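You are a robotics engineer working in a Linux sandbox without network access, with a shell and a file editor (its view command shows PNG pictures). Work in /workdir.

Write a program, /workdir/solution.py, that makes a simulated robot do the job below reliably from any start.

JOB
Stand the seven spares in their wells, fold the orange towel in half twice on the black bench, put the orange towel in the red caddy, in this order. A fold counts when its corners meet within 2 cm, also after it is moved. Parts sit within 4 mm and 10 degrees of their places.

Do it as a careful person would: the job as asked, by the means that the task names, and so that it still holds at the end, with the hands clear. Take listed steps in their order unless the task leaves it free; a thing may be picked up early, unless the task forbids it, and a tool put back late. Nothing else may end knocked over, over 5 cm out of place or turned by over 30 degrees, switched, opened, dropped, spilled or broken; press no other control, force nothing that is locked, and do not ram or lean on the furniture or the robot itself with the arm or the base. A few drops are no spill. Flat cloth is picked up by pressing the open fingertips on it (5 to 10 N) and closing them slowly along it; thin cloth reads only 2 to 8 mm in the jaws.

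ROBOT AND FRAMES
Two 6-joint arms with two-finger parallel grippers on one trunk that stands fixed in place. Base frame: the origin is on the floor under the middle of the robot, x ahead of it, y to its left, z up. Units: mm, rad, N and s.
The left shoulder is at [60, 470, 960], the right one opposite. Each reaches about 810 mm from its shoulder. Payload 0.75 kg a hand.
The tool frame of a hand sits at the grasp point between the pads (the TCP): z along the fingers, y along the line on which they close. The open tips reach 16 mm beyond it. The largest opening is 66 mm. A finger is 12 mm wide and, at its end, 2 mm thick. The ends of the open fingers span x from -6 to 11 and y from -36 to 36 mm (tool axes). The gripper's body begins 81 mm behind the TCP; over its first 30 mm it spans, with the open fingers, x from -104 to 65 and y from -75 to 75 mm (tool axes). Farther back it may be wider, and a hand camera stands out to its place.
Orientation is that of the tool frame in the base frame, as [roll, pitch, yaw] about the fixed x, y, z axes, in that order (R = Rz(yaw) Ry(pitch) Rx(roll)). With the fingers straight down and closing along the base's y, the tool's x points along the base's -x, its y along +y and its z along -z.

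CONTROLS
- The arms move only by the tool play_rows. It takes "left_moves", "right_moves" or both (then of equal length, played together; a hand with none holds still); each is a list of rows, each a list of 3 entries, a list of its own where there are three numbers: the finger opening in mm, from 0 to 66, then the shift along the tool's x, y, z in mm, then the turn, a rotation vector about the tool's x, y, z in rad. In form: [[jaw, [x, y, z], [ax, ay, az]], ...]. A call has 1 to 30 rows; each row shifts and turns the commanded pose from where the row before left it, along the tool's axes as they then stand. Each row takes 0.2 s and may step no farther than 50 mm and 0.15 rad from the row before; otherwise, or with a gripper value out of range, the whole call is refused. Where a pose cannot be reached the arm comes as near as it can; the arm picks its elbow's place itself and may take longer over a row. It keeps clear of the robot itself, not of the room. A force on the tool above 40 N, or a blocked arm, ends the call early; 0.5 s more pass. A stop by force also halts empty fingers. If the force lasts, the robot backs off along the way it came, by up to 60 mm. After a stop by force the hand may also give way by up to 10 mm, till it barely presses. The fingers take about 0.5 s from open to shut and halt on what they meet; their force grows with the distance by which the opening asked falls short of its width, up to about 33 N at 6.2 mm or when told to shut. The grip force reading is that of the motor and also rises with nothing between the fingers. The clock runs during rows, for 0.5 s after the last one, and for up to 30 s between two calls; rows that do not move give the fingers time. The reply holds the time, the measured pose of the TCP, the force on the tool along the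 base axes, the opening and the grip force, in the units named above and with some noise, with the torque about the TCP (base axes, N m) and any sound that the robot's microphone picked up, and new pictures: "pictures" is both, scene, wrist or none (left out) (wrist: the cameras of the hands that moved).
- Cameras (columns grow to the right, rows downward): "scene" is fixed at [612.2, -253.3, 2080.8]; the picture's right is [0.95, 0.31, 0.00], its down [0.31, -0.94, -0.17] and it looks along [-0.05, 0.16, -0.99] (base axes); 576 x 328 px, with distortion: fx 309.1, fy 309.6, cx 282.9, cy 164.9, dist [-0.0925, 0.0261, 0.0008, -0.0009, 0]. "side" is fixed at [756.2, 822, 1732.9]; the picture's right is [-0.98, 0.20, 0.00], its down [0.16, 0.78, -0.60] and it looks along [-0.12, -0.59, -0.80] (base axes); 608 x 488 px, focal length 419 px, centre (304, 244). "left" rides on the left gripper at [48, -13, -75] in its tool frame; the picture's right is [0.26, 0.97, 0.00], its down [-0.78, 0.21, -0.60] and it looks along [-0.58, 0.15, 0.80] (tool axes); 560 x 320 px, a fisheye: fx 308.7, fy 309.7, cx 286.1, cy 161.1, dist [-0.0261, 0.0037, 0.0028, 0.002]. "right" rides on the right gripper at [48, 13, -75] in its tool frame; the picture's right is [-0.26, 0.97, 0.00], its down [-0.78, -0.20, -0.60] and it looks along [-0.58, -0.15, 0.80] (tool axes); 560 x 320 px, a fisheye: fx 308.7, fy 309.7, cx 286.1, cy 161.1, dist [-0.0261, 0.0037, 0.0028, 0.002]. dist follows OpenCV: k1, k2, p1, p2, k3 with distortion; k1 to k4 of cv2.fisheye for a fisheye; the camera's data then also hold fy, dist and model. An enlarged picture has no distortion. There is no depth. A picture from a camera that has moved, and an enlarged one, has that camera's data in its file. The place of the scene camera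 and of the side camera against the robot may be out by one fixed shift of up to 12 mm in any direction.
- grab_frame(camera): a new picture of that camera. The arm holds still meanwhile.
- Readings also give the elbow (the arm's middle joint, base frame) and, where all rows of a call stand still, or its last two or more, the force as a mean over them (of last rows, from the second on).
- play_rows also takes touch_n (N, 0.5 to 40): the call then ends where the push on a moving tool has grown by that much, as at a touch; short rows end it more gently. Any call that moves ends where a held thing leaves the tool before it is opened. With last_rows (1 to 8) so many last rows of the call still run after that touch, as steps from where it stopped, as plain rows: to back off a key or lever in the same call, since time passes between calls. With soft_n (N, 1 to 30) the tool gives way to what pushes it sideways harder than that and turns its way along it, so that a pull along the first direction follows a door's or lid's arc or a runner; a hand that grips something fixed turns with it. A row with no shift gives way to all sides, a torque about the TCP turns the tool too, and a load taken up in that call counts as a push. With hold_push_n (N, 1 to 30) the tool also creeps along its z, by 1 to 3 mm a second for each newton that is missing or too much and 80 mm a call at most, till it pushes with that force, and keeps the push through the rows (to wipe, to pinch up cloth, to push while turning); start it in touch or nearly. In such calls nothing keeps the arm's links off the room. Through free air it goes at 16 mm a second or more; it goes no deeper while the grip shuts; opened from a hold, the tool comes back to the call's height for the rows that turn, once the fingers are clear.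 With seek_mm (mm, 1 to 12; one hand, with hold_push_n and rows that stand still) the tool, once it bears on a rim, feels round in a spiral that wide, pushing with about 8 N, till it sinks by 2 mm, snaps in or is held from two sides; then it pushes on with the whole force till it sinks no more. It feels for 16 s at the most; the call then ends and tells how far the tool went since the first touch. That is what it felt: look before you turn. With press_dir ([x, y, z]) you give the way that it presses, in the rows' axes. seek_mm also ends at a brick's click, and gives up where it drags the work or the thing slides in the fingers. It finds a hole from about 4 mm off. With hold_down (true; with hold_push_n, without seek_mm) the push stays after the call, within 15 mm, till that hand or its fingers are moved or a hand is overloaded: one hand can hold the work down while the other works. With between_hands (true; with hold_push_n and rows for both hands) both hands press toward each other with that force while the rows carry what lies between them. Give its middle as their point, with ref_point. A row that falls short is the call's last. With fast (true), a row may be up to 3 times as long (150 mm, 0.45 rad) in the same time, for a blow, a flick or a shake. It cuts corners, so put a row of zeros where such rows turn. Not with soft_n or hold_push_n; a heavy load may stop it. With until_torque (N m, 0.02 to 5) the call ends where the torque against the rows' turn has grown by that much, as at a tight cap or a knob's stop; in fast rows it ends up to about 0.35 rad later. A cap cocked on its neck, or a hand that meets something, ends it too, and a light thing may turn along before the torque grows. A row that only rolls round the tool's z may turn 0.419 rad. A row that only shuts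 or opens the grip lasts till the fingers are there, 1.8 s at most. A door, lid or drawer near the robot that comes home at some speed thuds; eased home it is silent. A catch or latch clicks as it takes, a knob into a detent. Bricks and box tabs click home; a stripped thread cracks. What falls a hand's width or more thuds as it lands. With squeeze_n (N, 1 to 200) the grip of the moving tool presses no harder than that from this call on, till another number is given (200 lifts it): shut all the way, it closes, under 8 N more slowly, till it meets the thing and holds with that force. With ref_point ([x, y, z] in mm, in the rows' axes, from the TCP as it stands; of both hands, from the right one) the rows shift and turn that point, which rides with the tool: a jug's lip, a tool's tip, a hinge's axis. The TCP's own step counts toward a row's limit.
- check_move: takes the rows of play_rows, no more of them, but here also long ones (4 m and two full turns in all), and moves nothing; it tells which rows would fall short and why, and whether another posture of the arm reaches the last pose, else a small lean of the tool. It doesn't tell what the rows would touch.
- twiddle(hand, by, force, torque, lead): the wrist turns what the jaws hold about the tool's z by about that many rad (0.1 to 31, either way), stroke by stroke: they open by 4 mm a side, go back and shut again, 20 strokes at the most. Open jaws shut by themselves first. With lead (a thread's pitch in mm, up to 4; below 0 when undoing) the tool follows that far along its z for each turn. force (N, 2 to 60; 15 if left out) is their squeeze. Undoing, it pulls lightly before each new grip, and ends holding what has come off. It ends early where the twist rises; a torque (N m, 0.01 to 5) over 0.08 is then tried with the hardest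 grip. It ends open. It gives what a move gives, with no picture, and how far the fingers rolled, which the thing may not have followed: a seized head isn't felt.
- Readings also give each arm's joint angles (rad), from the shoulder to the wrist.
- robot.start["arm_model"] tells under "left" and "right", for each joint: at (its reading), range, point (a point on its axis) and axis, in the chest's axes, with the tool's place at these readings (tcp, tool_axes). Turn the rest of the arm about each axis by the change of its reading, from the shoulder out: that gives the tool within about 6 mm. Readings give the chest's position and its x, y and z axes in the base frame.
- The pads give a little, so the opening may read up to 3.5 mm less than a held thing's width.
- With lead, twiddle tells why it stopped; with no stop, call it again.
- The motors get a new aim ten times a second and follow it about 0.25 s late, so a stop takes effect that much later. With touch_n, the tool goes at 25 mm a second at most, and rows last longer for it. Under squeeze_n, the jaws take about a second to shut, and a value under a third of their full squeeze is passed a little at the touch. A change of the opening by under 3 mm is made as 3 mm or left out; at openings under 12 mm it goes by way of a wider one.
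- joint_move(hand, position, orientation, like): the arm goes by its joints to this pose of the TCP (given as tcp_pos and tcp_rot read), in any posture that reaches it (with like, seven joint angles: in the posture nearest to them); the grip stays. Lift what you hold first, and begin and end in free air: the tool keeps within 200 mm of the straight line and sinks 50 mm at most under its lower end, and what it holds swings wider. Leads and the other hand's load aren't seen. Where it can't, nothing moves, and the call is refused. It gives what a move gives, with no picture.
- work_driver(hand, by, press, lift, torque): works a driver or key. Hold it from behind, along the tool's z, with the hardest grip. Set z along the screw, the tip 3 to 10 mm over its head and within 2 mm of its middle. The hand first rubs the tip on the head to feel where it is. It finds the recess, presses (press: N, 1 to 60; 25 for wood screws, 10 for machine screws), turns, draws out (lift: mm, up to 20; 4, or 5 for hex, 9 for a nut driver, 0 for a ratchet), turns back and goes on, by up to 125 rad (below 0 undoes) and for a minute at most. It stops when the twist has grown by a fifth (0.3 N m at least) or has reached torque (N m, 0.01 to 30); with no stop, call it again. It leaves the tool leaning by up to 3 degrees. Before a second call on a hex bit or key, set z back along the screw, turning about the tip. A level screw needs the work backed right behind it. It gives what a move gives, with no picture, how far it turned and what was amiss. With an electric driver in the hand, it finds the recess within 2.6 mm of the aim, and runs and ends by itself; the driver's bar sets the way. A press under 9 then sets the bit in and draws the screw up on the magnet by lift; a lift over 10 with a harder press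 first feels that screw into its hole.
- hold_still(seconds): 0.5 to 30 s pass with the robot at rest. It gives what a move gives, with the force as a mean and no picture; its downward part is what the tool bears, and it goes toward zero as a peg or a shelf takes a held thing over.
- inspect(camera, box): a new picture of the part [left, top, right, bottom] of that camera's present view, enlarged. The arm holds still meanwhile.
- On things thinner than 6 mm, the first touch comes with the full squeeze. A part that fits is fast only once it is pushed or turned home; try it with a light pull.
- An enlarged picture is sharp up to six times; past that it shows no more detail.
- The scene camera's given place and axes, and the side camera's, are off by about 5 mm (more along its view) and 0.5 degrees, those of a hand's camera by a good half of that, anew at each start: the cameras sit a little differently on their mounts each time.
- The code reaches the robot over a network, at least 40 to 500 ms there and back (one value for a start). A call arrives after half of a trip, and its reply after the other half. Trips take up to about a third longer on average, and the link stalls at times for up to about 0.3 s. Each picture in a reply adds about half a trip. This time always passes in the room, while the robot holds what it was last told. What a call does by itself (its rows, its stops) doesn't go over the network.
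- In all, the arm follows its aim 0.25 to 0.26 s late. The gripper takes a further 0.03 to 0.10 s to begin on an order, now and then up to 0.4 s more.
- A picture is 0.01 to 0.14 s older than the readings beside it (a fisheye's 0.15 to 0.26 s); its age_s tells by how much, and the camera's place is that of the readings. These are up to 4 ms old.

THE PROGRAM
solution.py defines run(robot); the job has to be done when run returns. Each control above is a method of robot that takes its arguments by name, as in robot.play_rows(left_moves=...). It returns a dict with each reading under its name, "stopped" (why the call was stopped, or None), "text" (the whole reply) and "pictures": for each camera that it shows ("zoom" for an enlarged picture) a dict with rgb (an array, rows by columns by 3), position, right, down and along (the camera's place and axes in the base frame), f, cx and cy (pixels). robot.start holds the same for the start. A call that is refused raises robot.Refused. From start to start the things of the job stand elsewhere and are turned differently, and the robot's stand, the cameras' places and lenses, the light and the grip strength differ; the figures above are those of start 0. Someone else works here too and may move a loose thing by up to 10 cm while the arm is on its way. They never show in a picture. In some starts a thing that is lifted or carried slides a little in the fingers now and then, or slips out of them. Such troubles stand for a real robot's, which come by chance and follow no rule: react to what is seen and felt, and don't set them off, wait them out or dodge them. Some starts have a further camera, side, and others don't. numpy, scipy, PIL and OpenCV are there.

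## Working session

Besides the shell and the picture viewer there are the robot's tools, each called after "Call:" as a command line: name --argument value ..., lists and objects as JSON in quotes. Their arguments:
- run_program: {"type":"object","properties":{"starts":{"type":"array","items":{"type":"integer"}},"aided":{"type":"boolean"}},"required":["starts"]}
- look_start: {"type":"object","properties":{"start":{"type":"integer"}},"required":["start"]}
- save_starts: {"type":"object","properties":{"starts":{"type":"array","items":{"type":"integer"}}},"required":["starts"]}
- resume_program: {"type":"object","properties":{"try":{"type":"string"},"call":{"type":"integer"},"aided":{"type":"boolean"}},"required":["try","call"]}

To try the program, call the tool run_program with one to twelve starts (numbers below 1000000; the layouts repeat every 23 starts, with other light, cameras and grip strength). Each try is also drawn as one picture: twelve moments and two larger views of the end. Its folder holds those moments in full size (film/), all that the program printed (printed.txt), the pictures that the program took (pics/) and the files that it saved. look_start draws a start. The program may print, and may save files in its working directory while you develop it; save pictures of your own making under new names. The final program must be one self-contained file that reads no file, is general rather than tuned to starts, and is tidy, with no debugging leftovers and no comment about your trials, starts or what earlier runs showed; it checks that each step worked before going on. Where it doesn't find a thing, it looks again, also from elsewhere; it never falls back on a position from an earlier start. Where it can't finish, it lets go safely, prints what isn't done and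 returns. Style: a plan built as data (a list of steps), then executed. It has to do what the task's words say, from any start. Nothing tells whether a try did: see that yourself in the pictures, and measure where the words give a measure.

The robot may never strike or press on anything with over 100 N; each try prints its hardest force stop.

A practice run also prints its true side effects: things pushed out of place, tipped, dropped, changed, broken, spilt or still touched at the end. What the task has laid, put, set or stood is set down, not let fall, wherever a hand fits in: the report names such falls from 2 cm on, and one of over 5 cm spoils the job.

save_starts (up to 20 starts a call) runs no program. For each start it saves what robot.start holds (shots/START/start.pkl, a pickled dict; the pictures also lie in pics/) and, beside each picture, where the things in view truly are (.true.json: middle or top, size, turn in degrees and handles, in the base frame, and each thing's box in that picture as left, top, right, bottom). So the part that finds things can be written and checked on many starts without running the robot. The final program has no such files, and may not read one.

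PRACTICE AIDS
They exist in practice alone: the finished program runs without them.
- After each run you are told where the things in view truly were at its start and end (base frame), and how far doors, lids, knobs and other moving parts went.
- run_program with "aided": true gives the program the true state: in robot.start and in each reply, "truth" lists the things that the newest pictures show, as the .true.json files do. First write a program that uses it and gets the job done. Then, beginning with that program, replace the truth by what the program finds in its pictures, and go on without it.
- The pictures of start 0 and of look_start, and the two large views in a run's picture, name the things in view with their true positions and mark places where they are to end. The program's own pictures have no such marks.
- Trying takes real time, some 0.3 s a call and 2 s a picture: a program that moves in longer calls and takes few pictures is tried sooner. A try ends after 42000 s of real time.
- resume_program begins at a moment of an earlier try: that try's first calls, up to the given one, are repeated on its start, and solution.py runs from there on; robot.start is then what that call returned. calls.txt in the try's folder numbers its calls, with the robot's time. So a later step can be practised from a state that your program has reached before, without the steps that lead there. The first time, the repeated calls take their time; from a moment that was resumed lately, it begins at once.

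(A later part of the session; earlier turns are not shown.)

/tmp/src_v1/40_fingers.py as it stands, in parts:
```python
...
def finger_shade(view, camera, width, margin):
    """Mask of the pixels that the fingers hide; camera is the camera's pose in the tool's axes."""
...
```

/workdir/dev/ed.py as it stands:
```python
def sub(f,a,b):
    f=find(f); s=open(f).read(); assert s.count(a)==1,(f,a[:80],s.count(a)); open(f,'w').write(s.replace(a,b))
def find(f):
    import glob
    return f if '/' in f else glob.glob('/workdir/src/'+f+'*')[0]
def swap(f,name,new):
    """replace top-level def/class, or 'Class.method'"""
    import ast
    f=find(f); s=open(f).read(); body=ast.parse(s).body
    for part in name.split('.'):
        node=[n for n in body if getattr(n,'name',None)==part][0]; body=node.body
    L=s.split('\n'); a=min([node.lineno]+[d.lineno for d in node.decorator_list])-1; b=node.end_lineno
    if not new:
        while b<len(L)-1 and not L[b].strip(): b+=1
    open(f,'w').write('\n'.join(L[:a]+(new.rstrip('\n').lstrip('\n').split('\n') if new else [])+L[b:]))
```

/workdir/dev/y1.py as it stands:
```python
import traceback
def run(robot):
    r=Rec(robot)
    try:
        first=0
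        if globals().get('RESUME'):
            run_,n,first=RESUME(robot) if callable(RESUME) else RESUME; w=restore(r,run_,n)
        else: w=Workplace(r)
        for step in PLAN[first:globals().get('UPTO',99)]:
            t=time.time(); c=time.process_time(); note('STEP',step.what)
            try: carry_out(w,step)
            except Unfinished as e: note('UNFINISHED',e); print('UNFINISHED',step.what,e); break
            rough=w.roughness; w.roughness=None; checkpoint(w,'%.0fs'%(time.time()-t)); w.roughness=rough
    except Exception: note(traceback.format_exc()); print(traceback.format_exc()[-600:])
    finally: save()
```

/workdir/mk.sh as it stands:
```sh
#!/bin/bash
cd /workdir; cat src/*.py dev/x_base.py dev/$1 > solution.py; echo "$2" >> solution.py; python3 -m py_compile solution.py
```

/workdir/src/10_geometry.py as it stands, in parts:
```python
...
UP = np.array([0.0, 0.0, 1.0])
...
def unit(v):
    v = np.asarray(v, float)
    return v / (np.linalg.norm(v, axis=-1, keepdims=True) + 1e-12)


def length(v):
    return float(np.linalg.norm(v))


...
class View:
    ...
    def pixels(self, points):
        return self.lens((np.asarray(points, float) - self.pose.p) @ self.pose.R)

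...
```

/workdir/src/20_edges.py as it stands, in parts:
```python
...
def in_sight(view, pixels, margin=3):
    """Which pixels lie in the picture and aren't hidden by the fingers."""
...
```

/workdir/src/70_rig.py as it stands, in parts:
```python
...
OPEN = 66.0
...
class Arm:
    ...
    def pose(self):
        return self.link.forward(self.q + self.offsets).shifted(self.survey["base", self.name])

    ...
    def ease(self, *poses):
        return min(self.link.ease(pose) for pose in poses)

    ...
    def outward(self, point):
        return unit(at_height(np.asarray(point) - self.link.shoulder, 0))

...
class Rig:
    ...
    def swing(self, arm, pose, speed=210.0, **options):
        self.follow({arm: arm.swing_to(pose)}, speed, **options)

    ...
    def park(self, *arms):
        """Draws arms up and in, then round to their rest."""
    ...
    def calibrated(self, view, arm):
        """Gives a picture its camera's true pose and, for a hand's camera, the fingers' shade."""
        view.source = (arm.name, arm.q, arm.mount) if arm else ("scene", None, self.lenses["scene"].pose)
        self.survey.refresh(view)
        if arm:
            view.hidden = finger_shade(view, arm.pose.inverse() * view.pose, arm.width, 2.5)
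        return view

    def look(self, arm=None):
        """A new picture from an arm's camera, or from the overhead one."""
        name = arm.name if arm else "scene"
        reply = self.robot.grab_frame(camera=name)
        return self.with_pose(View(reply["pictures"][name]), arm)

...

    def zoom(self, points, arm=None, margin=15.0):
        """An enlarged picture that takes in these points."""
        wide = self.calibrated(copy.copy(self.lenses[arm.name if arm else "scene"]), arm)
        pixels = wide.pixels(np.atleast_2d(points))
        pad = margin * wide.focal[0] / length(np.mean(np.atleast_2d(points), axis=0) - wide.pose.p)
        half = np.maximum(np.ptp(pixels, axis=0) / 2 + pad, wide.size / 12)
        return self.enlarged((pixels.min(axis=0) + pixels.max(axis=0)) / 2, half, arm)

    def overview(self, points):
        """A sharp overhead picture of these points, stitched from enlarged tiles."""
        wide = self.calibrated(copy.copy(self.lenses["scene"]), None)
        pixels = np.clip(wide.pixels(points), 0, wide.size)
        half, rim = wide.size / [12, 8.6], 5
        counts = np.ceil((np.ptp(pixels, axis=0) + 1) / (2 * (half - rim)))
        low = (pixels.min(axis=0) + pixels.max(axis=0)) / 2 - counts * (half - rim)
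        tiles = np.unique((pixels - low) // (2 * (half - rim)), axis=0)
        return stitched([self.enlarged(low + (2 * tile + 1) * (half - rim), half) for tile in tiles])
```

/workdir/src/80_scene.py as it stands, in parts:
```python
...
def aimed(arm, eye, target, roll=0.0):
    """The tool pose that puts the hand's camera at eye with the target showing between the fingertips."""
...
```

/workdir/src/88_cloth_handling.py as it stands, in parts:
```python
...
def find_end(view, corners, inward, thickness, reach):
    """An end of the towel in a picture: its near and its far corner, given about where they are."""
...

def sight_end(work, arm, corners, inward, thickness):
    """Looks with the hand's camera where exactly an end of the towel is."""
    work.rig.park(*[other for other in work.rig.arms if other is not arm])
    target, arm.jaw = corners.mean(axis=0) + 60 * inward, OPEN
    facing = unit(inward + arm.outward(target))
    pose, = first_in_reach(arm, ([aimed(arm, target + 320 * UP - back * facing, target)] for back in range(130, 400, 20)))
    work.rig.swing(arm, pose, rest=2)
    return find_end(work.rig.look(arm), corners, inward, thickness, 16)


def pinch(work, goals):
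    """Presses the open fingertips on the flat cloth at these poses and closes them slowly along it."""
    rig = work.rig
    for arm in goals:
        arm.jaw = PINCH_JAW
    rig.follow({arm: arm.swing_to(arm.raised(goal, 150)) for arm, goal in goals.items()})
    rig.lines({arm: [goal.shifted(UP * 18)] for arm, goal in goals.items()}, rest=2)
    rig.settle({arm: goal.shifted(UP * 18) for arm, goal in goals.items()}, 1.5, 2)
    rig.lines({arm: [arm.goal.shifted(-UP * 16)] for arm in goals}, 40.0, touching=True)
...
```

View /workdir/view/a.png

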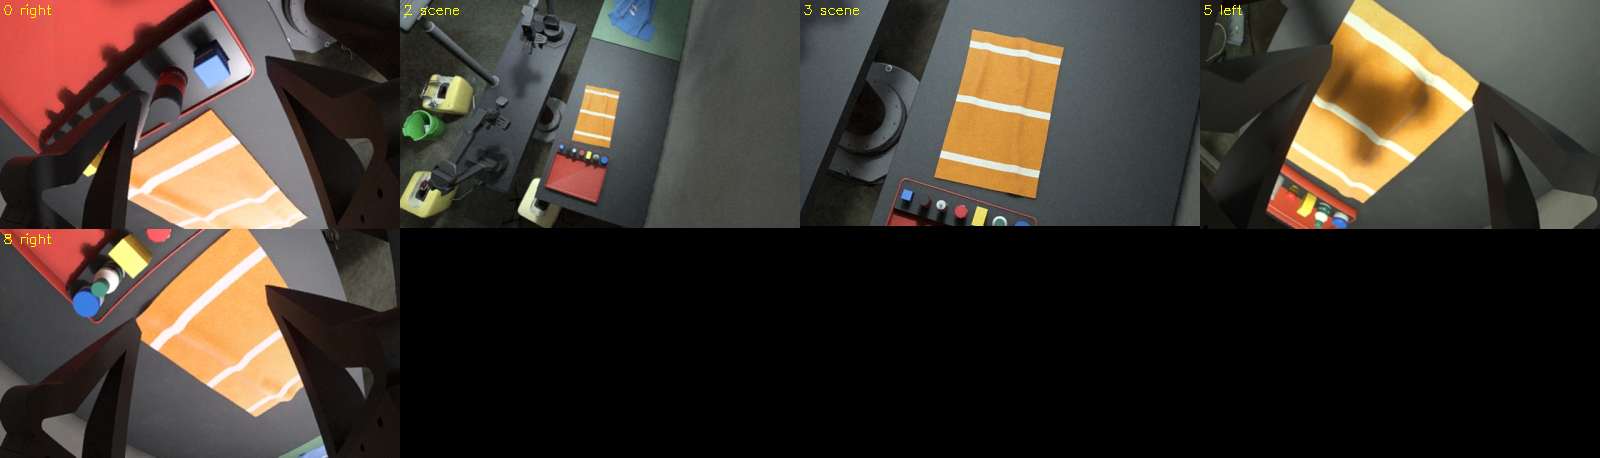

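```bash
cd /workdir && cat src/84_hops.py src/86_handling.py
```

```text
# ---------------------------------------------------------------- planning how to carry a spare

FINGER_GAP = 8.0
STAND = np.array([130.0, 200.0, -125.0])  # the front, side and top of the robot's stand, from a shoulder
Hop = collections.namedtuple("Hop", "cost arm name grasp start goal")


def obstacles(work, but=None):
    """Points on the caddy and on the spares."""
    rack = [(x, y, RACK_TOP) for x in np.arange(-165, 166, 7.5) for y in np.arange(RACK_EDGE, CADDY_HALF[1], 7.5)]
    corners = np.column_stack([CORNER_SIGNS * CADDY_HALF, np.full(4, CADDY_RIM)])
    rim = [line_edge(corners[i - 1], corners[i], 6)[0] for i in range(4)]
    things = [pose(SPARES[name].spots[0]) for name, pose in work.spares.items() if name != but]
    return np.concatenate([work.caddy(np.concatenate([rack, *rim]))] + things)


def clearance(work, arm, tool, boxes, points):
    """How far a hand at this pose stays from the points, the bench, the towel's wrinkles and the robot's stand."""
    corners = tool(box_corners(boxes))
    stand = np.max((corners - arm.link.shoulder) * [1, np.sign(arm.link.shoulder[1]), 1] - STAND, axis=1)
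    near = np.all((points > corners.min(axis=0) - 25) & (points < corners.max(axis=0) + 25), axis=1)
    height = corners[:, 2].min() - work.bench
    if height < 30 and work.towel.depth(corners[corners[:, 2] < work.bench + height + 5]).max() > -10:
        height = max(height - 10, min(height - 5, -2))
    return min(box_gap(boxes, tool.inverse()(points[near])), stand.min(), height + 3)


def width_in(shape, grasp):
    """How wide the spare is where the fingers pass it."""
    if not shape.round:
        return 2 * float(np.abs(grasp.R[:2, 1]) @ shape.half)
    return 2 * max(max(band[2:4]) for band in shape.bands if band[1] > grasp.p[2] - 17)


def jaw_for(shape, grasp):
    return min(OPEN, width_in(shape, grasp) + 2 * FINGER_GAP)


def awkwardness(work, arm, tool, boxes, points):
    """The cost of working at this pose; infinite where the arm can't take it or the hand doesn't fit."""
    if abs(tool.R[2, 1]) > 0.3 or tool.R[2, 2] > -0.1 or arm.ease(tool) < 0:
        return np.inf
    ease, spin = arm.ease(tool, arm.raised(tool, 90)), arm.polar(tool)[5]
    room = clearance(work, arm, tool, boxes, points) if ease >= 0 and abs(spin) < 2.4 else 0
    lean = math.acos(min(-tool.R[2, 2], 1)) + 2 * abs(tool.R[2, 1])
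    return np.inf if room < 1 else 10 * max(0.12 - ease, 0) + 0.2 * spin ** 2 + 8 / min(room, 20) + lean * (1.5 * lean + 0.5)


def twins(shape, pose, any_turn=False):
    """The poses, turned about its own axis, in which a spare looks the same."""
    count = 24 if shape.round or any_turn else 4 if shape.half[0] == shape.half[1] else 2
    return [pose * Pose(R=about_z(2 * math.pi * i / count)) for i in range(count)]


def grasps(work, shape, pose):
    """Ways to hold a spare that rests at this pose, as poses of the tool in the spare's axes, each with a cost."""
    upright = pose.R[2, 2] > 0.8
    pitches = range(0, 81, 10) if upright else range(-170, 181, 10)
    sides = [0] if shape.round else [side * 90 + skew for side in range(len(set(shape.half))) for skew in (0, -20, 20)]
    holds = [(shape.grip_height if upright else shape.height * (0.6 + 0.25 * pose.R[2, 2]), 0, 0.0)]
    holds += [(shape.height - 8, 0, 2.0), (shape.height - 8, 9, 4.0)] if upright else [
        (holds[0][0], 8, 0.5), (holds[0][0], 12, 2.5), (shape.grip_height, 8, 0.5)]
    for (height, short, cost), pitch, side in itertools.product(holds, np.radians(pitches), np.radians(sides)):
        grasp = Pose(UP * height, hand_axes(side, level(side) * pitch)) * Pose(-UP * short)
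        yield grasp, cost + 10 * abs(wrap(side, math.pi / 2))


def plan_hop(work, name, goals, arms=None):
    """The easiest way to take a spare to one of these poses, or None."""
    shape, points, best = SPARES[name], obstacles(work, name), None
    starts = twins(shape, work.spares[name])
    for arm, (grasp, cost) in itertools.product(arms or work.arms, grasps(work, shape, work.spares[name])):
        boxes, ends = hand_boxes(jaw_for(shape, grasp)), []
        for poses in (starts, goals):
            if cost < (best.cost if best else np.inf):
                costs = [awkwardness(work, arm, pose * grasp, boxes, points) for pose in poses]
                cost += min(costs)
                ends.append(poses[int(np.argmin(costs))])
        if cost < (best.cost if best else np.inf):
            best = Hop(cost, arm, name, grasp, *ends)
    return best


def free_spot(work, name, arms, radius):
    """A flat place to put a spare down, clear of the others and about this far from each of these arms."""
    places = places_in_reach(work, 8.0)
    on_towel = work.towel.depth(places)
    cost = np.max([np.abs(arm.radius(places) - radius) for arm in arms], axis=0) / 70
    cost += 6 * ramp(work.top.depth(places), 80, 20) + 6 * ramp(np.abs(on_towel), 42, 26)
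    cost += 8 * ramp(Outline.rectangle(work.caddy, 2 * CADDY_HALF).depth(places), -90, -30)
    cost[on_towel > 0] += 5 * work.roughness(places[on_towel > 0])
    for other, pose in work.spares.items():
        cost += 6 * (other != name) * ramp(np.linalg.norm(places - SPARES[other].middle(pose), axis=1), 150, 50)
    for spot in work.bad_spots:
        cost += 2 * ramp(np.linalg.norm(places - spot, axis=1), 60, 20)
    return Pose(places[np.argmin(cost)])


def next_hop(work, name):
    """The next carry on a spare's way to its well: into it, to where both arms reach, or to a handier stance."""
    shape, pose, arms = SPARES[name], work.spares[name], work.arms
    upright = pose.R[2, 2] > 0.8
    direct = plan_hop(work, name, twins(shape, seat_of(work.caddy, name))) if upright else None
    relay = free_spot(work, name, arms, 560 if len(arms) > 1 else 470)
    if direct and (direct.cost < 6 or length(relay.p - pose.p) < 60):
        return direct
    hop = plan_hop(work, name, twins(shape, relay, any_turn=True) if shape.round else handy_turns(work, shape, relay))
    for arm in arms:
        hop = hop or direct or plan_hop(work, name, twins(shape, free_spot(work, name, [arm], 450), True), [arm])
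    for arm in arms:
        spot = free_spot(work, name, [arm], 430)
        spot = spot * Pose(R=about_z(heading(arm.outward(spot.p))))
        lying = [spot * Pose(R=about_z(angle)) * rest for angle in np.arange(6) * math.pi / 3
                 for rest in shape.stances["lying"]]
        hop = hop or (None if upright else plan_hop(work, name, sum((twins(shape, goal) for goal in lying), []), [arm]))
    return hop


def handy_turns(work, shape, spot):
    """A carton's poses on a spot with a side about square to the arm that serves the rack."""
    bearing = heading(rack_arm(work).outward(spot.p))
    return [spot * Pose(R=about_z(bearing + quarter * math.pi / 2 + skew)) for quarter in range(4) for skew in (0, -0.2, 0.2)]


def rack_arm(work):
    return min(work.arms, key=lambda arm: arm.radius(work.caddy.p))


# ---------------------------------------------------------------- handling the spares

OVER_ALL = 135.0  # height of the grasp point at which the fingertips pass over any spare


def nearest_twin(shape, pose, like):
    """Of the poses in which the spare looks the same, the one turned most like another."""
    if shape.round:
        local = pose.R.T @ like.R
        return pose * Pose(R=about_z(math.atan2(local[1, 0] - local[0, 1], local[0, 0] + local[1, 1])))
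    return max(twins(shape, pose), key=lambda twin: np.trace(twin.R.T @ like.R))


def travel(work, arm, tool):
    """Takes the hand over everything in its way to a pose, so high that a held spare could slide without touching."""
    rig, boxes, start = work.rig, hand_boxes(arm.width), arm.goal
    rig.park(*[other for other in rig.arms if other is not arm])
    points, lowest, sweeps = obstacles(work, work.held and work.hop.name), work.bench + OVER_ALL, [(boxes, 0, 20)]
    if work.held:
        shape, lowest = SPARES[work.hop.name], min(start.p[2], tool.p[2])
        load, slide = work.held(shape.spots[0]), shape.top(start * work.held) - start.p[2] + 16
        sweeps.append((np.array([[load.min(axis=0), load.max(axis=0)]]), slide, 6))
    for height in lowest + np.arange(0, 200, 8):
        ends = [arm.raised(end, max(height - end.p[2], 0)) for end in (start, tool)]
        poses = [arm.from_polar(polar) for polar in np.linspace(arm.polar(ends[0]), arm.polar(ends[1]), 30)]
        if all(clearance(work, arm, pose.shifted(-UP * drop), body, points) > room
               for body, drop, room in sweeps for pose in poses):
            break
    speed, sinks = 110.0 if work.held else 200.0, ends[1].p[2] > tool.p[2] + 3
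    if ends[0].p[2] > start.p[2] + 3:
        rig.line(arm, ends[0], speed, rest=0)
    rig.swing(arm, ends[1] if sinks else tool, speed, rest=0 if sinks else 2)
    if sinks:
        rig.line(arm, tool, 0.7 * speed, rest=2)


def rise(work, arm):
    """Lifts a hand clear of everything on the bench."""
    if arm.pose.p[2] < work.bench + OVER_ALL - 10:
        work.rig.line(arm, arm.raised(arm.pose, work.bench + OVER_ALL - arm.pose.p[2]), 100.0)


def viewpoint(work, arm, tool, target):
    """A pose above all spares, turned about like the tool, from which the hand's camera sees the target well."""
    boxes, points = hand_boxes(OPEN), obstacles(work)
    facing = heading(np.cross(tool.R[:, 1], UP))
    pitch = np.clip(math.asin(tool.R[:, 2] @ level(facing)), -0.4, 0.4)
    for facing, pitch in ((facing, pitch), (facing, pitch - 0.25), (heading(arm.outward(target)), 0.0),
                          (heading(arm.outward(target)), 0.55)):
        R = hand_axes(facing, level(facing) * pitch)
        camera, sight = R @ (arm.mount.p * [1, 0, 1]), R @ [-0.4, 0, 1]
        pose = Pose(target - camera + sight * (work.bench + OVER_ALL + camera[2] - target[2]) / sight[2], R)
        if arm.ease(pose) > 0 and clearance(work, arm, pose, boxes, points) > 10:
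            break
    return pose


def sight_spare(work, arm, name, reach):
    """Looks with the hand's camera for a spare round the place where it is expected; returns its fit or None."""
    pose = work.spares[name]
    best = recognise(work, work.rig.look(arm), name, places_near(work, SPARES[name].middle(work.spares[name]), reach))
    tag(what="sight", name=name, fit=best and (best.pose.p, best.pose.R))
    note("sight", name, best and (best.likeness, best.share, work.spares[name].minus(pose) * [1, 1, 1, 57, 57, 57]))
    return best


def check_hold(work, view):
    """Finds how the spare sits in the fingers, in which it may have slid, and marks what it hides of the picture."""
    tool, shape, plain = work.hop.arm.pose, SPARES[work.hop.name], without_caddy(work, view)

    def slid(slide, tilt):
        anchor = (tool * Pose(R=turn([0, tilt, 0])) * work.held).shifted(-UP * slide)
        freedom = carried(anchor.p - tool.p) @ in_axes(tool.R) @ np.diag([2.0, 1.5, 1.5, 0.015, 0.035, 0.03])
        return fit_spare(plain, shape, anchor, freedom)

    fits = [slid(slide, tilt) for slide in (0, 6, 12, 19, 26, 33, -6, -12) for tilt in (0, -0.12, 0.12)]
    if not likeliest(fits, 0.3):
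        fits += [slid(slide, tilt) for slide in (0, 7) for tilt in np.arange(-1.5, 1.6, 0.15)]
    best = likeliest(fits, max(1.3 * fits[0].likeness + 0.02, LIKELY)) or fits[0]
    note("hold", fits.index(best), best.likeness, best.share, (tool.inverse() * best.pose).minus(work.held) * [1, 1, 1, 57, 57, 57])
    tag(what="held", name=work.hop.name, fit=(best.pose.p, best.pose.R))
    if best.likeness > LIKELY:
        work.held = tool.inverse() * best.pose
    hide_behind(view, shape, best.pose)


def sight_grasp(work):
    """Looks at the spare that is to be taken and returns the hand's pose for that."""
    _, arm, name, grasp, start, _ = work.hop
    if not sight_spare(work, arm, name, 24):
        give_up_place(work, name, f"the {name} isn't where it was seen")
    tool = work.spares[name] * grasp
    if length(tool.minus(start * grasp) * [1, 1, 1, 50, 50, 50]) > 20 or arm.ease(tool) < -0.06:
        raise Mishap(f"the {name} lies otherwise than it seemed")
    return tool


def just_over(work, tool):
    """The pose over a grasp at which the fingertips clear the spare."""
    name = work.hop.name
    return work.hop.arm.raised(tool, SPARES[name].top(work.spares[name]) + 28 - tool.p[2])


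def pick_up(work, hop):
    """Looks at the spare from close by, takes it and lifts it a little."""
    rig, arm, name, shape = work.rig, hop.arm, hop.name, SPARES[hop.name]
    work.hop, work.spares[name], arm.jaw = hop, hop.start, jaw_for(shape, hop.grasp)
    travel(work, arm, viewpoint(work, arm, hop.start * hop.grasp, shape.middle(hop.start)))
    tool = sight_grasp(work)
    travel(work, arm, just_over(work, tool))
    if tool.R[2, 0] > -0.25:
        tool = sight_grasp(work)
    rig.follow({arm: arm.swing_to(just_over(work, tool), tool)}, 60.0)
    rig.settle({arm: tool}, 2.0, 2)
    note("at", arm.pose.minus(tool) * [1, 1, 1, 57, 57, 57])
    work.handled.add(name)
    rig.grip([arm], 0.0, squeeze_n=25 if shape.round else 14)
    note("shut", arm.width, rig.reply[arm.name + "_grasp_force"], arm.pose.minus(tool) * [1, 1, 1, 57, 57, 57])
    if not 2 < arm.width < width_in(shape, hop.grasp) + 4:
        give_up_place(work, name, f"the fingers missed the {name}")
    grasp = work.spares[name].inverse() * arm.pose
    square = Pose(R=about_z(0 if shape.round else -wrap(heading(grasp.R[:, 1]), math.pi / 2)))
    work.held, arm.least_width = (square * grasp).inverse(), min(0.5 * arm.width, 12)
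    work.held.p[1] -= work.held(UP * grasp.p[2])[1]
    rig.line(arm, arm.raised(tool, 32), 80.0, rest=2)
    check_hold(work, rig.look(arm))


def let_go(work):
    """Opens the fingers round a spare that rests, and lifts them clear of it."""
    rig, arm, name, shape = work.rig, work.hop.arm, work.hop.name, SPARES[work.hop.name]
    work.spares[name], work.held, tool = arm.pose * work.held, None, arm.pose
    rig.grip([arm], jaw_for(shape, work.hop.grasp), 2)
    rig.line(arm, just_over(work, tool), 70.0, rest=0)
    travel(work, arm, viewpoint(work, arm, tool, shape.middle(work.spares[name])))


def misplacement(work, place):
    """How far the held spare is from this pose."""
    return (work.hop.arm.pose * work.held).minus(place)


def carry_over(work, place, height):
    """Takes the held spare to this height over a place and looks whether it can be put there as it is held."""
    arm, name = work.hop.arm, work.hop.name
    travel(work, arm, arm.raised(place * work.held.inverse(), height))
    view = work.rig.look(arm)
    check_hold(work, view)
    tool = place * work.held.inverse()
    if arm.ease(tool) < -0.06 or clearance(work, arm, tool, hand_boxes(arm.width), obstacles(work, name)) < -4:
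        raise Mishap(f"the {name} slid in the fingers")
    return view


def steer(work, place, height, speed):
    """Moves the held spare to a height over a place."""
    arm = work.hop.arm
    foot = (arm.goal * work.held).nudged(-misplacement(work, place)).shifted(UP * height)
    work.rig.line(arm, foot * work.held.inverse(), speed, rest=2)
    note("steer", height, misplacement(work, place) * [1, 1, 1, 57, 57, 57], arm.force)


def inch(work, aside, drop):
    """Lowers the held spare and swings its foot aside from the wrist, whose joints stick least."""
    arm, goal = work.hop.arm, work.hop.arm.goal
    wrist = Pose(goal(-UP * arm.link.hand))
    lever = goal(work.held.p) - wrist.p
    swing = np.cross(UP, aside) / lever[2]
    pose = wrist * Pose(R=turn(swing)) * wrist.inverse() * goal
    work.rig.line(arm, pose.shifted(-UP * (drop + np.cross(swing, lever)[2])), 30.0, rest=0, touching=True)


def feel_in(work, place):
    """Lowers the held spare in small steps, keeping it over a well; tells whether its foot passed the rim."""
    arm, free = work.hop.arm, work.hop.arm.force[2]
    for step in range(14):
        error = misplacement(work, place)[:3]
        note("inch", error, arm.force)
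        if error[2] < WELL_DEPTH - 5:
            return True
        if arm.force[2] > free + 5:
            return False
        aligned = length(error[:2]) < 0.7 + 0.1 * step or abs(error[2] - WELL_DEPTH - 1) > 3.5
        inch(work, -0.8 * at_height(error, 0) * (error[2] > WELL_DEPTH - 2), 2.5 * aligned)
    return False


def set_down(work, place):
    """Carries the held spare to a free place and lets it go once it bears."""
    rig, arm, name = work.rig, work.hop.arm, work.hop.name
    carry_over(work, place, 30)
    steer(work, place, 6, 50.0)
    rig.press(arm, 2.5, 7)
    note("down", misplacement(work, place) * [1, 1, 1, 57, 57, 57], arm.force)
    let_go(work)
    fit = sight_spare(work, arm, name, 70)
    if not fit or abs(fit.pose.R[2, 2] - place.R[2, 2]) > 0.5:
        work.bad_spots.append(place.p)


def sight_well(work, view, near):
    """The held spare's pose in its well, as this picture shows the rack."""
    fit = Fit(view, caddy_edges, work.caddy, work.survey.freedom(view, work.caddy.p, work.caddy_key, loose(1, 1, 0.5)))
    tag(caddy=(fit.pose.p, fit.pose.R))
    note("well", fit.score, fit.share, fit.strain, fit.pose(well_mouth(work.hop.name)) - work.caddy(well_mouth(work.hop.name)))
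    if fit.score < 0.2:
        raise Mishap("the caddy isn't where it was seen")
    return nearest_twin(SPARES[work.hop.name], seat_of(fit.pose, work.hop.name), near)


def insert(work):
    """Carries the held spare to its well, feels it in and lets it go once it stands on the well's floor."""
    rig, arm, name = work.rig, work.hop.arm, work.hop.name
    place = sight_well(work, carry_over(work, work.hop.goal, WELL_DEPTH + 26), work.hop.goal)
    for attempt in range(12):
        steer(work, place, WELL_DEPTH + 8, 40.0)
        view = rig.look(arm)
        check_hold(work, view)
        place = sight_well(work, view, place)
        if feel_in(work, place.shifted(0.7 * math.sqrt(max(attempt - 1, 0)) * level(2.4 * attempt))):
            inch(work, np.zeros(3), misplacement(work, place)[2] - 8)
            rig.press(arm, 3, 7)
            if misplacement(work, place)[2] > 3:
                check_hold(work, rig.look(arm))
            note("in", attempt, misplacement(work, place) * [1, 1, 1, 57, 57, 57], arm.force)
            if misplacement(work, place)[2] < 7:
                let_go(work)
                confirm_seat(work, rig.look(arm), name)
                return
        rig.line(arm, arm.pose.shifted(UP * (WELL_DEPTH + 18 - misplacement(work, place)[2])), 50.0)
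    raise Mishap(f"the {name} didn't go into its well")


def confirm_seat(work, view, name):
    """Notes whether a picture shows the spare upright and all the way down in its well."""
    seat = seat_of(work.caddy, name)
    for other in work.seated - {name}:
        if length(work.spares[other].p - view.pose.p) < length(seat.p - view.pose.p):
            hide_behind(view, SPARES[other], work.spares[other])
    fit, *proud = [fit_spare(view, SPARES[name].in_well(), seat.shifted(UP * height), loose(1.5, 1.5, 1.5, 0.025, 0.04), 0.25)
                   for height in (0, 14, WELL_DEPTH)]
    good = likeliest([fit, *proud], 1.1 * LIKELY) is fit and fit.strain < 4.5
    tag(what="seat", name=name, fit=(fit.pose.p, fit.pose.R))
    note("seat", name, good, fit.likeness, fit.share, fit.strain, fit.pose.minus(seat) * [1, 1, 1, 57, 57, 57])
    if good:
        work.seated.add(name)
        work.spares[name] = seat
    else:
        work.seated.discard(name)
    return good


def inspect_seat(work, name):
    """Looks from close by whether a spare stands in its well."""
    arm, target = rack_arm(work), SPARES[name].middle(seat_of(work.caddy, name))
    arm.jaw, across_row = OPEN, heading(arm.outward(target) + 2 * work.caddy.R[:, 1])
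    travel(work, arm, viewpoint(work, arm, Pose(R=hand_axes(across_row)), target))
    return confirm_seat(work, work.rig.look(arm), name)


def free_hands(work):
    """Puts a held spare down, opens the hands and lifts them clear."""
    if work.held and work.hop.arm.least_width:
        _, arm, name, _, start, _ = work.hop
        spot, boxes, points = free_spot(work, name, [arm], 450), hand_boxes(OPEN), obstacles(work, name)
        place = Pose(spot.p + start.p - on_surfaces(work, start.p), start.R)
        turned = [place.nudged(np.append(np.zeros(5), angle)) for angle in np.radians(range(0, 360, 15))]
        set_down(work, min(turned, key=lambda pose: awkwardness(work, arm, pose * work.held.inverse(), boxes, points)))
    work.held = None
    for arm in work.arms:
        if arm.jaw < arm.width + 3:
            work.rig.grip([arm], min(max(arm.width + 2 * FINGER_GAP, 30), OPEN), 2)
        rise(work, arm)


def seat_spare(work, name):
    """Brings a spare to its well, by as many carries as that takes; a neighbour that is in the way goes first."""
    for _ in range(8):
        if name in work.seated:
            return
        take_stock(work)
        seat = seat_of(work.caddy, name)
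        if name in work.handled and length(work.spares.get(name, seat).p - seat.p) < 30 and inspect_seat(work, name):
            return
        if name not in work.spares:
            search_from_hands(work, name)
        apart = {other: length(pose.p - work.spares[name].p) for other, pose in work.spares.items()}
        queue = [other for other in sorted(apart, key=apart.get) if apart[other] < 150 and other not in work.seated]
        hop = next(filter(None, (next_hop(work, other) for other in queue)), None)
        if not hop:
            give_up_place(work, name, f"no hand can get at the {name}")
        note("HOP", hop.name, hop.arm.name, hop.cost, hop.start, hop.goal, hop.grasp)
        pick_up(work, hop)
        if length(hop.goal.p - seat_of(work.caddy, hop.name).p) < 1:
            insert(work)
        else:
            set_down(work, hop.goal)
    raise Mishap(f"the {name} isn't in its well yet")


def check_seats(work):
    """Looks at each well, and seats a spare again that doesn't stand in it."""
    check_caddy(work)
    for name in SPARES:
        if not inspect_seat(work, name):
            seat_spare(work, name)
```

```bash
cd /workdir && cat src/82_stock.py src/40_fingers.py src/50_kinematics.py; sed -n 1,30p src/30_caddy.py; sed -n 1,60p src/35_spares.py
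```

```text
# ---------------------------------------------------------------- taking stock

ARM_REACH = 830.0
FALLEN = ["lying", "upside down"]


def seat_of(caddy, name):
    return caddy * Pose(at_height(well_mouth(name), CADDY_FLOOR))


def on_surfaces(work, points):
    """The points dropped onto what lies under them: the bench, the towel, the caddy's floor or its rack."""
    points, local = np.array(points, float), work.caddy.inverse()(points)[..., :2]
    in_well = np.any([np.linalg.norm(local - well_mouth(name)[:2], axis=-1) < 6 for name in WELLS], axis=0)
    in_caddy = np.where((local[..., 1] > RACK_EDGE) & ~in_well, RACK_TOP, CADDY_FLOOR)
    points[..., 2] = work.bench + np.where(np.all(np.abs(local) < CADDY_HALF, axis=-1), in_caddy,
                                           CLOTH * (work.towel.depth(points) > 0))
    return points


def places_near(work, centre, radius, step=3.5):
    grid = Plan(Pose(centre), (radius, radius), step).points.reshape(-1, 3)
    return on_surfaces(work, grid[np.linalg.norm(grid - centre, axis=1) <= radius])


def places_in_reach(work, step):
    places = places_near(work, work.top.middle, length(BENCH_SIZE) / 2 + 60, step)
    nearest = np.min([arm.radius(places) for arm in work.arms], axis=0)
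    return places[(work.top.depth(places) > -30) & (nearest < ARM_REACH)]


def look_over(work, points):
    """An overhead picture of these points and of what stands on them, with the arms out of the way."""
    work.rig.park(*work.rig.arms)
    points = np.atleast_2d(points)
    return work.rig.overview(np.concatenate([points + [x, y, z] for x, y in 30 * CORNER_SIGNS for z in (0, 90)]))


def without_caddy(work, view):
    """The picture with the caddy's edges hidden, so that they aren't taken for those of a spare."""
    view, caddy = copy.copy(view), work.caddy
    view.hidden = np.array(getattr(view, "hidden", np.zeros(view.rgb.shape[:2], np.uint8)))
    points, tangents = caddy_edges(caddy.inverse()(view.pose.p))
    starts, ends = (np.round(view.pixels(caddy(points + step * tangents))).astype(int) for step in (-3, 3))
    widths = np.ceil(2.5 * view.focal[0] / np.linalg.norm(caddy(points) - view.pose.p, axis=1)).astype(int)
    for start, end, width in zip(*(column[view.holds(starts, -30)].tolist() for column in (starts, ends, widths))):
        cv2.line(view.hidden, start, end, 1, width)
    return view


def refit_spare(view, shape, pose, slack):
    """Fits a spare near a pose, letting it lean a little."""
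    return fit_spare(view, shape, pose, carried(pose.p - shape.middle(pose)) @ loose(slack, slack, 1.5, 0.02, 0.06))


def search_spare(work, view, name, places):
    """Fits of a spare as it is expected and, unless that is plain, on these places; weighed by how likely they are."""
    shape, view, fits = SPARES[name], without_caddy(work, view), []
    if name in work.spares:
        fits.append(refit_spare(view, shape, work.spares[name], 4.0))
        fits[0].likeness *= 1.1
    for stances, odds in ((["standing"], 1.0), (FALLEN, 0.8 if name in work.handled else 0.6)):
        if not likeliest(vacant(work, name, fits), 0.55 * odds):
            for fit in spot_spare(view, shape, places, stances, 4 + len(places) // 10000):
                misses = sum(other == name and length(shape.middle(fit.pose) - place) < 20 for other, place in work.misses)
                fit.likeness *= odds * 0.7 ** misses
                fits.append(fit)
    return fits


def vacant(work, name, fits):
    """Those fits of a spare that don't lie where another one is."""
    taken = [SPARES[other].middle(pose) for other, pose in work.spares.items() if other != name]
    return [fit for fit in fits if all(length((SPARES[name].middle(fit.pose) - place)[:2]) > 15 for place in taken)]


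def recognise(work, view, name, places, least=LIKELY):
    """Notes where a picture shows a spare, and returns its fit or None."""
    best = likeliest(vacant(work, name, search_spare(work, view, name, places)), least)
    if best:
        work.spares[name] = nearest_twin(SPARES[name], best.pose, work.spares.get(name, best.pose))
    return best


def give_up_place(work, name, why):
    """Stops believing that a spare is where it was seen."""
    work.misses.append((name, SPARES[name].middle(work.spares.pop(name))))
    raise Mishap(why)


def likeliest(fits, least):
    return max((fit for fit in fits if fit.likeness >= least), key=lambda fit: fit.likeness, default=None)


def take_stock(work):
    """Looks from overhead where the caddy and the towel are, and the spares that aren't in their wells yet."""
    check_caddy(work)
    find_towel(work)
    work.spares.update({name: seat_of(work.caddy, name) for name in work.seated})
    expected = {name: SPARES[name].middle(pose) for name, pose in work.spares.items() if name not in work.seated}
    if expected:
        view = look_over(work, on_surfaces(work, list(expected.values())))
        for name, place in expected.items():
            fit = recognise(work, view, name, places_near(work, place, 15))
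            note("stock", name, fit and fit.likeness) if not fit or fit.likeness < 0.35 else None
            if not fit:
                del work.spares[name]
    missing = [name for name in SPARES if name not in work.spares]
    if missing:
        view, places = look_over(work, places_in_reach(work, 40.0)), places_in_reach(work, 4.0)
        fits = {name: search_spare(work, view, name, places) for name in missing}
        for name in sorted(missing, key=lambda name: -max([fit.likeness for fit in fits[name]], default=0)):
            best = likeliest(vacant(work, name, fits[name]), 0.8 * LIKELY)
            note("found", name, best and (best.likeness, best.pose))
            if best:
                work.spares[name] = best.pose


def search_from_hands(work, name):
    """Looks for a spare with the hands' cameras, from several places over the bench."""
    places = places_in_reach(work, 4.0)
    for arm in work.arms:
        work.rig.park(*[other for other in work.rig.arms if other is not arm])
        middle = heading(work.top.middle - arm.link.shoulder)
        for swing, radius in itertools.product(np.arange(-1.2, 1.3, 0.4), (380, 640)):
            target = at_height(arm.link.shoulder + radius * level(middle + swing), work.bench)
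            pose = aimed(arm, target + 340 * UP - 130 * arm.outward(target), target)
            if work.top.depth(target) > -60 and arm.ease(pose) > 0 and in_free_air(work, arm, pose):
                work.rig.swing(arm, pose, rest=2)
                near = places[np.linalg.norm(places - target, axis=1) < 220]
                best = recognise(work, work.rig.look(arm), name, near, 1.4 * LIKELY)
                note("sweep", name, target, best and (best.likeness, best.pose))
                if best:
                    return
    work.misses.clear()
    raise Mishap(f"the {name} was not found")


# ---------------------------------------------------------------- the gripper's shape

FINGER_SECTIONS = np.array([  # z, least x, greatest x, thickness; tool axes
    [16.5, -5, 5, 2], [2, -6, 10, 6], [-13, -8, 14.5, 11], [-28, -10, 18.5, 17],
    [-43, -12, 23, 23], [-49, -13, 29, 24], [-57, -14, 31, 24], [-66, -15, 28, 24], [-81, -17, 28, 24]])


def finger_shade(view, camera, width, margin):
    """Mask of the pixels that the fingers hide; camera is the camera's pose in the tool's axes."""
    mask, to_camera = np.zeros(view.rgb.shape[:2], np.uint8), camera.inverse()
    for side in (-1, 1):
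        rings = [[(x, side * (width / 2 + y), z) for x in (low, high) for y in (0, thick)]
                 for z, low, high, thick in FINGER_SECTIONS]
        for near, far in zip(rings, rings[1:]):
            pixels = np.clip(view.lens(to_camera(near + far)), -8000, 8000)
            cv2.fillConvexPoly(mask, cv2.convexHull(np.round(pixels).astype(np.int32)), 1)
    size = 2 * int(round(margin * view.focal[0] / 100)) + 1
    return cv2.dilate(mask, cv2.getStructuringElement(cv2.MORPH_ELLIPSE, (size, size)))


def hand_boxes(jaw):
    """The fingers, the gripper's body, its camera and the wrist, as least and greatest corners in the tool's axes."""
    boxes = [((-104, -75, -115), (65, 75, -81)), ((25, -35, -90), (66, 35, -62)), ((-70, -70, -270), (70, 70, -115))]
    sections = np.column_stack([np.interp(np.arange(0, 8.1, 0.5), np.arange(9), column) for column in FINGER_SECTIONS.T])
    for near, far in zip(sections, sections[1:]):
        _, low, high, thick = (near + far) / 2
        for y in (jaw / 2, -jaw / 2 - thick):
            boxes.append(((low, y, far[0]), (high, y + thick, near[0])))
    return np.array(boxes, float)


def box_corners(boxes):
    return np.concatenate([boxes[:, pick, [0, 1, 2]] for pick in itertools.product((0, 1), repeat=3)])


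def box_gap(boxes, points):
    """The least distance of these points from the boxes; negative where one is inside."""
    if len(points) == 0:
        return np.inf
    beyond = np.maximum(boxes[:, 0] - points[:, None], points[:, None] - boxes[:, 1])
    return float(np.min(np.linalg.norm(np.maximum(beyond, 0), axis=2) + np.minimum(beyond.max(axis=2), 0)))


# ---------------------------------------------------------------- arm kinematics

class Linkage:
    """The geometry of one arm: waist, shoulder, elbow and a three-axis wrist."""

    def __init__(self, model, chest):
        joints = [i for i, (low, high) in enumerate(model["range"]) if high > low]
        undo, points, axes = Pose(chest), [], []
        for i in joints:
            point, axis = np.array(model["point"][i]), unit(model["axis"][i])
            points.append(undo(point))
            axes.append(np.round(undo.R @ axis))
            back = turn(-axis * model["at"][i])
            undo = undo * Pose(point - back @ point, back)
        self.joints, self.points = joints, np.array(points)
        self.signs, self.axes = np.sum(axes, axis=1), np.abs(axes)
        self.limits = np.sort(np.array(model["range"])[joints] * self.signs[:, None])
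        self.tcp = undo(model["tcp"])
        self.shoulder = self.points[1]
        self.upper = self.points[2] - self.points[1]
        self.fore = length(self.points[4] - self.points[2])
        self.hand = length(self.tcp - self.points[4])
        self.span = length(self.upper) + self.fore

    def chain(self, q):
        """The tool's pose, and each joint's place and axis, at these joint angles."""
        pose, points, axes = Pose(), [], []
        for point, axis, angle in zip(self.points, self.axes, q):
            points.append(pose(point))
            axes.append(pose.R @ axis)
            R = turn(axis * angle)
            pose = pose * Pose(point - R @ point, R)
        return pose * Pose(self.tcp), np.array(points), np.array(axes)

    def forward(self, q):
        return self.chain(q)[0]

    def jacobian(self, q, point=None):
        pose, points, axes = self.chain(q)
        return np.vstack([np.cross(axes, (pose.p if point is None else point) - points).T, axes.T])

    def inverse(self, pose):
        """Joint angles for a tool pose, with the elbow up and the wrist bent downward."""
        wrist = pose.p - self.hand * pose.R[:, 2] - self.shoulder
        upper, slant = length(self.upper), math.atan2(self.upper[0], self.upper[2])
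        far = float(np.clip(length(wrist), 60.0, self.span - 2))
        bend = math.acos((far ** 2 - upper ** 2 - self.fore ** 2) / (2 * upper * self.fore))
        lift = math.atan2(self.fore * math.sin(bend), upper + self.fore * math.cos(bend))
        waist, elbow = heading(wrist), bend + slant
        shoulder = math.atan2(length(wrist[:2]), wrist[2]) - lift - slant
        W = (about_z(waist) @ turn([0, shoulder + elbow, 0])).T @ pose.R
        return np.array([waist, shoulder, elbow, math.atan2(W[1, 2], W[0, 2]),
                         math.acos(np.clip(W[2, 2], -1, 1)), math.atan2(W[2, 1], -W[2, 0])])

    def ease(self, pose):
        """How far the pose is from the limits of the arm, in rad; negative where it can't be held well."""
        q = self.inverse(pose)
        stretch = (self.span - 8 - length(pose.p - self.hand * pose.R[:, 2] - self.shoulder)) / 100
        return float(min(np.min(q - self.limits[:, 0]) - 0.12, np.min(self.limits[:, 1] - q) - 0.12,
                         q[4] - 0.2, 1.9 - abs(q[3]), stretch))


# ---------------------------------------------------------------- the caddy
# Its axes: origin on the bench under its middle, x along the row of wells toward the widest, y toward that row.

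CADDY_HALF = np.array([170.0, 150.0])
CADDY_FLOOR, RACK_TOP, CADDY_RIM, RIM_RADIUS = 4.0, 25.0, 30.0, 1.25
RACK_EDGE, WELL_ROW, WELL_DEPTH = 75.0, 110.5, RACK_TOP - CADDY_FLOOR
WELLS = {  # place along the row, then the half width or the half sides
    "lamp carton": (-141.0, (12.0, 12.0)),
    "sealant stick": (-97.0, (14.0,)),
    "anode rod": (-54.0, (12.0,)),
    "drain valve": (-9.0, (15.0,)),
    "thermostat carton": (38.0, (14.0, 23.0)),
    "descaler bottle": (85.0, (18.0,)),
    "grease pot": (138.0, (22.0,)),
}
CORNER_SIGNS = np.array([[1, 1], [-1, 1], [-1, -1], [1, -1]], float)


def well_mouth(name):
    return np.array([WELLS[name][0], WELL_ROW, RACK_TOP])


def well_edges(name, step=3.5):
    mouth, half = well_mouth(name), WELLS[name][1]
    if len(half) == 1:
        return ring_edge(mouth, half[0], step)
    corners = mouth + np.column_stack([CORNER_SIGNS * half, np.zeros(4)])
    return joined([line_edge(corners[i - 1], corners[i], step) for i in range(4)])


# ---------------------------------------------------------------- the spares
# A spare's axes: origin in the middle of its foot, z toward its top.

COLOURS = ("blue", "green", "red", "yellow", "pale", "grey")


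class Shape:
    """A spare's looks: edges to fit, and surface spots with their colours."""

    clearness = 1.0  # how much of its edges a picture shows
    buried = -1.0  # the height up to which a well hides it

    def in_well(self):
        shape = copy.copy(self)
        shape.buried = WELL_DEPTH + 1
        return shape

    def middle(self, pose):
        return pose(UP * self.height / 2)

    def top(self, pose):
        return float(pose(self.spots[0])[:, 2].max())

    def rests(self, stances):
        """Its poses on a level surface in these stances, turned every way that looks different."""
        poses = []
        for stance in stances:
            period = self.period(stance)
            count = max(1, int(round(period / math.radians(10 if stance == "lying" else 15))))
            poses += [Pose(R=about_z(period * i / count)) * pose for pose in self.stances[stance] for i in range(count)]
        return poses

    def facing(self, points, eye):
        """Which surface points the shape itself doesn't hide from the eye."""
        ray = points[:, None] + unit(eye - points)[:, None] * np.array([1, 2, 4, 7, 10, 14, 19, 25, 33, 44.0])[:, None]
        return ~self.inside(ray).any(axis=1) & (points[:, 2] > self.buried)

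    def edges(self, eye):
        points, tangents = joined([self.creases] + self.flanks(eye))
        shown = self.facing(points, eye)
        return points[shown], tangents[shown]

    def patches(self, eye):
        """The spots in sight, their normals, their colours and their shares of the outline's area."""
        points, areas, colours = self.spots
        share = np.maximum(np.sum(areas * unit(eye - points), axis=1), 0) * self.facing(points, eye)
        shown = share > 0
        return points[shown], unit(areas[shown]), colours[shown], share[shown] / share.sum()

    def lying(self, roll, lift):
        return Pose([-self.height / 2, 0, lift], turn([0, math.pi / 2, 0]) @ about_z(roll))


class Turned(Shape):
    """A round spare. Each band is (low z, high z, low radius, high radius, colour of its side, colour of its top)."""

    round = True

    def __init__(self, grip_height, *bands, clearness=1.0):
        self.bands, self.grip_height, self.clearness = bands, grip_height, clearness
```

```bash
cd /workdir/dev && cat > e.py <<'EOF'
from ed import *
sub('70','''    def zoom(self, points, arm=None, margin=15.0):
        """An enlarged picture that takes in these points."""
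        wide = self.calibrated(copy.copy(self.lenses[arm.name if arm else "scene"]), arm)
''','''    def lens(self, arm=None):
        """A camera's whole view from where it now stands, to reckon with; its picture is an old one."""
        return self.calibrated(copy.copy(self.lenses[arm.name if arm else "scene"]), arm)

    def zoom(self, points, arm=None, margin=15.0):
        """An enlarged picture that takes in these points."""
        wide = self.lens(arm)
''')
sub('70','''        wide = self.calibrated(copy.copy(self.lenses["scene"]), None)
''','''        wide = self.lens()
''')
swap('88','sight_end','''
def sight_end(work, arm, corners, inward, thickness):
    """Looks with the hand's camera where exactly an end of the towel is."""
    rig, middle, arm.jaw = work.rig, corners.mean(axis=0), OPEN
    rig.park(*[other for other in rig.arms if other is not arm])
    lens, border = rig.lens(arm), np.concatenate([corners + depth * inward for depth in range(-15, 100, 15)])
    lens.hidden = finger_shade(lens, arm.mount, OPEN, 6)

    def merit(pose):
        lens.pose = pose * arm.mount
        seen = in_sight(lens, lens.pixels(border), 15).mean()
        return min(arm.ease(pose), 0.05) * 10 + seen - length(lens.pose.p - middle) / 1500

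    poses = [aimed(arm, middle + height * UP - back * unit(inward + lean * arm.outward(middle)), middle)
             for height in (260, 330) for back in range(90, 400, 40) for lean in (0.3, 0.6, 1, 2, 8)]
    rig.swing(arm, max(poses, key=merit), rest=2)
    return find_end(rig.look(arm), corners, inward, thickness, 16)
''')
EOF
python3 e.py; cd ..; ./mk.sh y1.py "RESUME=('030_start57',485,11); SHOW=1; TRIES=2"
```

```text
(no output)
```

Call:
resume_program --try "030_start57" --call 485 --aided true

```text
start 57: the program ran to its end; ended at 857 s after 73 calls; force stops 0; side effects: none; picture: runs/033_start57/film.png
truly, at the start (base frame, mm): grease pot middle [566.0, 523.0, 763.0], turned 147.0 degrees; small descaler bottle middle [474.0, 415.0, 781.0], turned -117.0 degrees; yellow thermostat carton middle [655.0, 282.0, 774.0], turned -20.0 degrees; drain valve middle [536.0, 438.0, 767.0], turned -95.0 degrees; anode rod middle [433.0, 334.0, 787.0], turned -82.0 degrees; sealant stick middle [549.0, 342.0, 775.0], turned 52.0 degrees; blue lamp carton middle [484.0, 287.0, 766.0], turned 25.0 degrees; orange towel middle [526.0, 26.0, 743.0], its own corners [[421.0, -187.0, 742.0], [672.0, -158.0, 744.0], [625.0, 237.0, 742.0], [383.0, 210.0, 742.0]], 97% lying open; black bench top [651.0, 5.0, 739.0], turned -88.0 degrees; red caddy top [527.0, -395.0, 743.0], turned -88.0 degrees
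truly, at the end (base frame, mm): grease pot middle [663.0, -243.0, 767.0], turned 43.0 degrees; small descaler bottle middle [609.0, -245.0, 785.0], turned 170.0 degrees; yellow thermostat carton middle [562.0, -246.0, 778.0], turned -88.0 degrees; drain valve middle [515.0, -247.0, 771.0], turned -179.0 degrees; anode rod middle [470.0, -248.0, 791.0], turned -156.0 degrees; sealant stick middle [427.0, -250.0, 779.0], turned -21.0 degrees; blue lamp carton middle [383.0, -251.0, 770.0], turned 1.0 degrees; orange towel middle [399.0, 86.0, 760.0], its own corners [[393.0, 114.0, 815.0], [315.0, -30.0, 742.0], [374.0, 157.0, 758.0], [402.0, 156.0, 769.0]], 25% lying open; black bench top [651.0, 5.0, 739.0], turned -88.0 degrees; red caddy top [527.0, -394.0, 743.0], turned -88.0 degrees
While trying to put the towel in the caddy: the towel is out of the right arm's reach
UNFINISHED put the towel in the caddy the towel isn't folded
```

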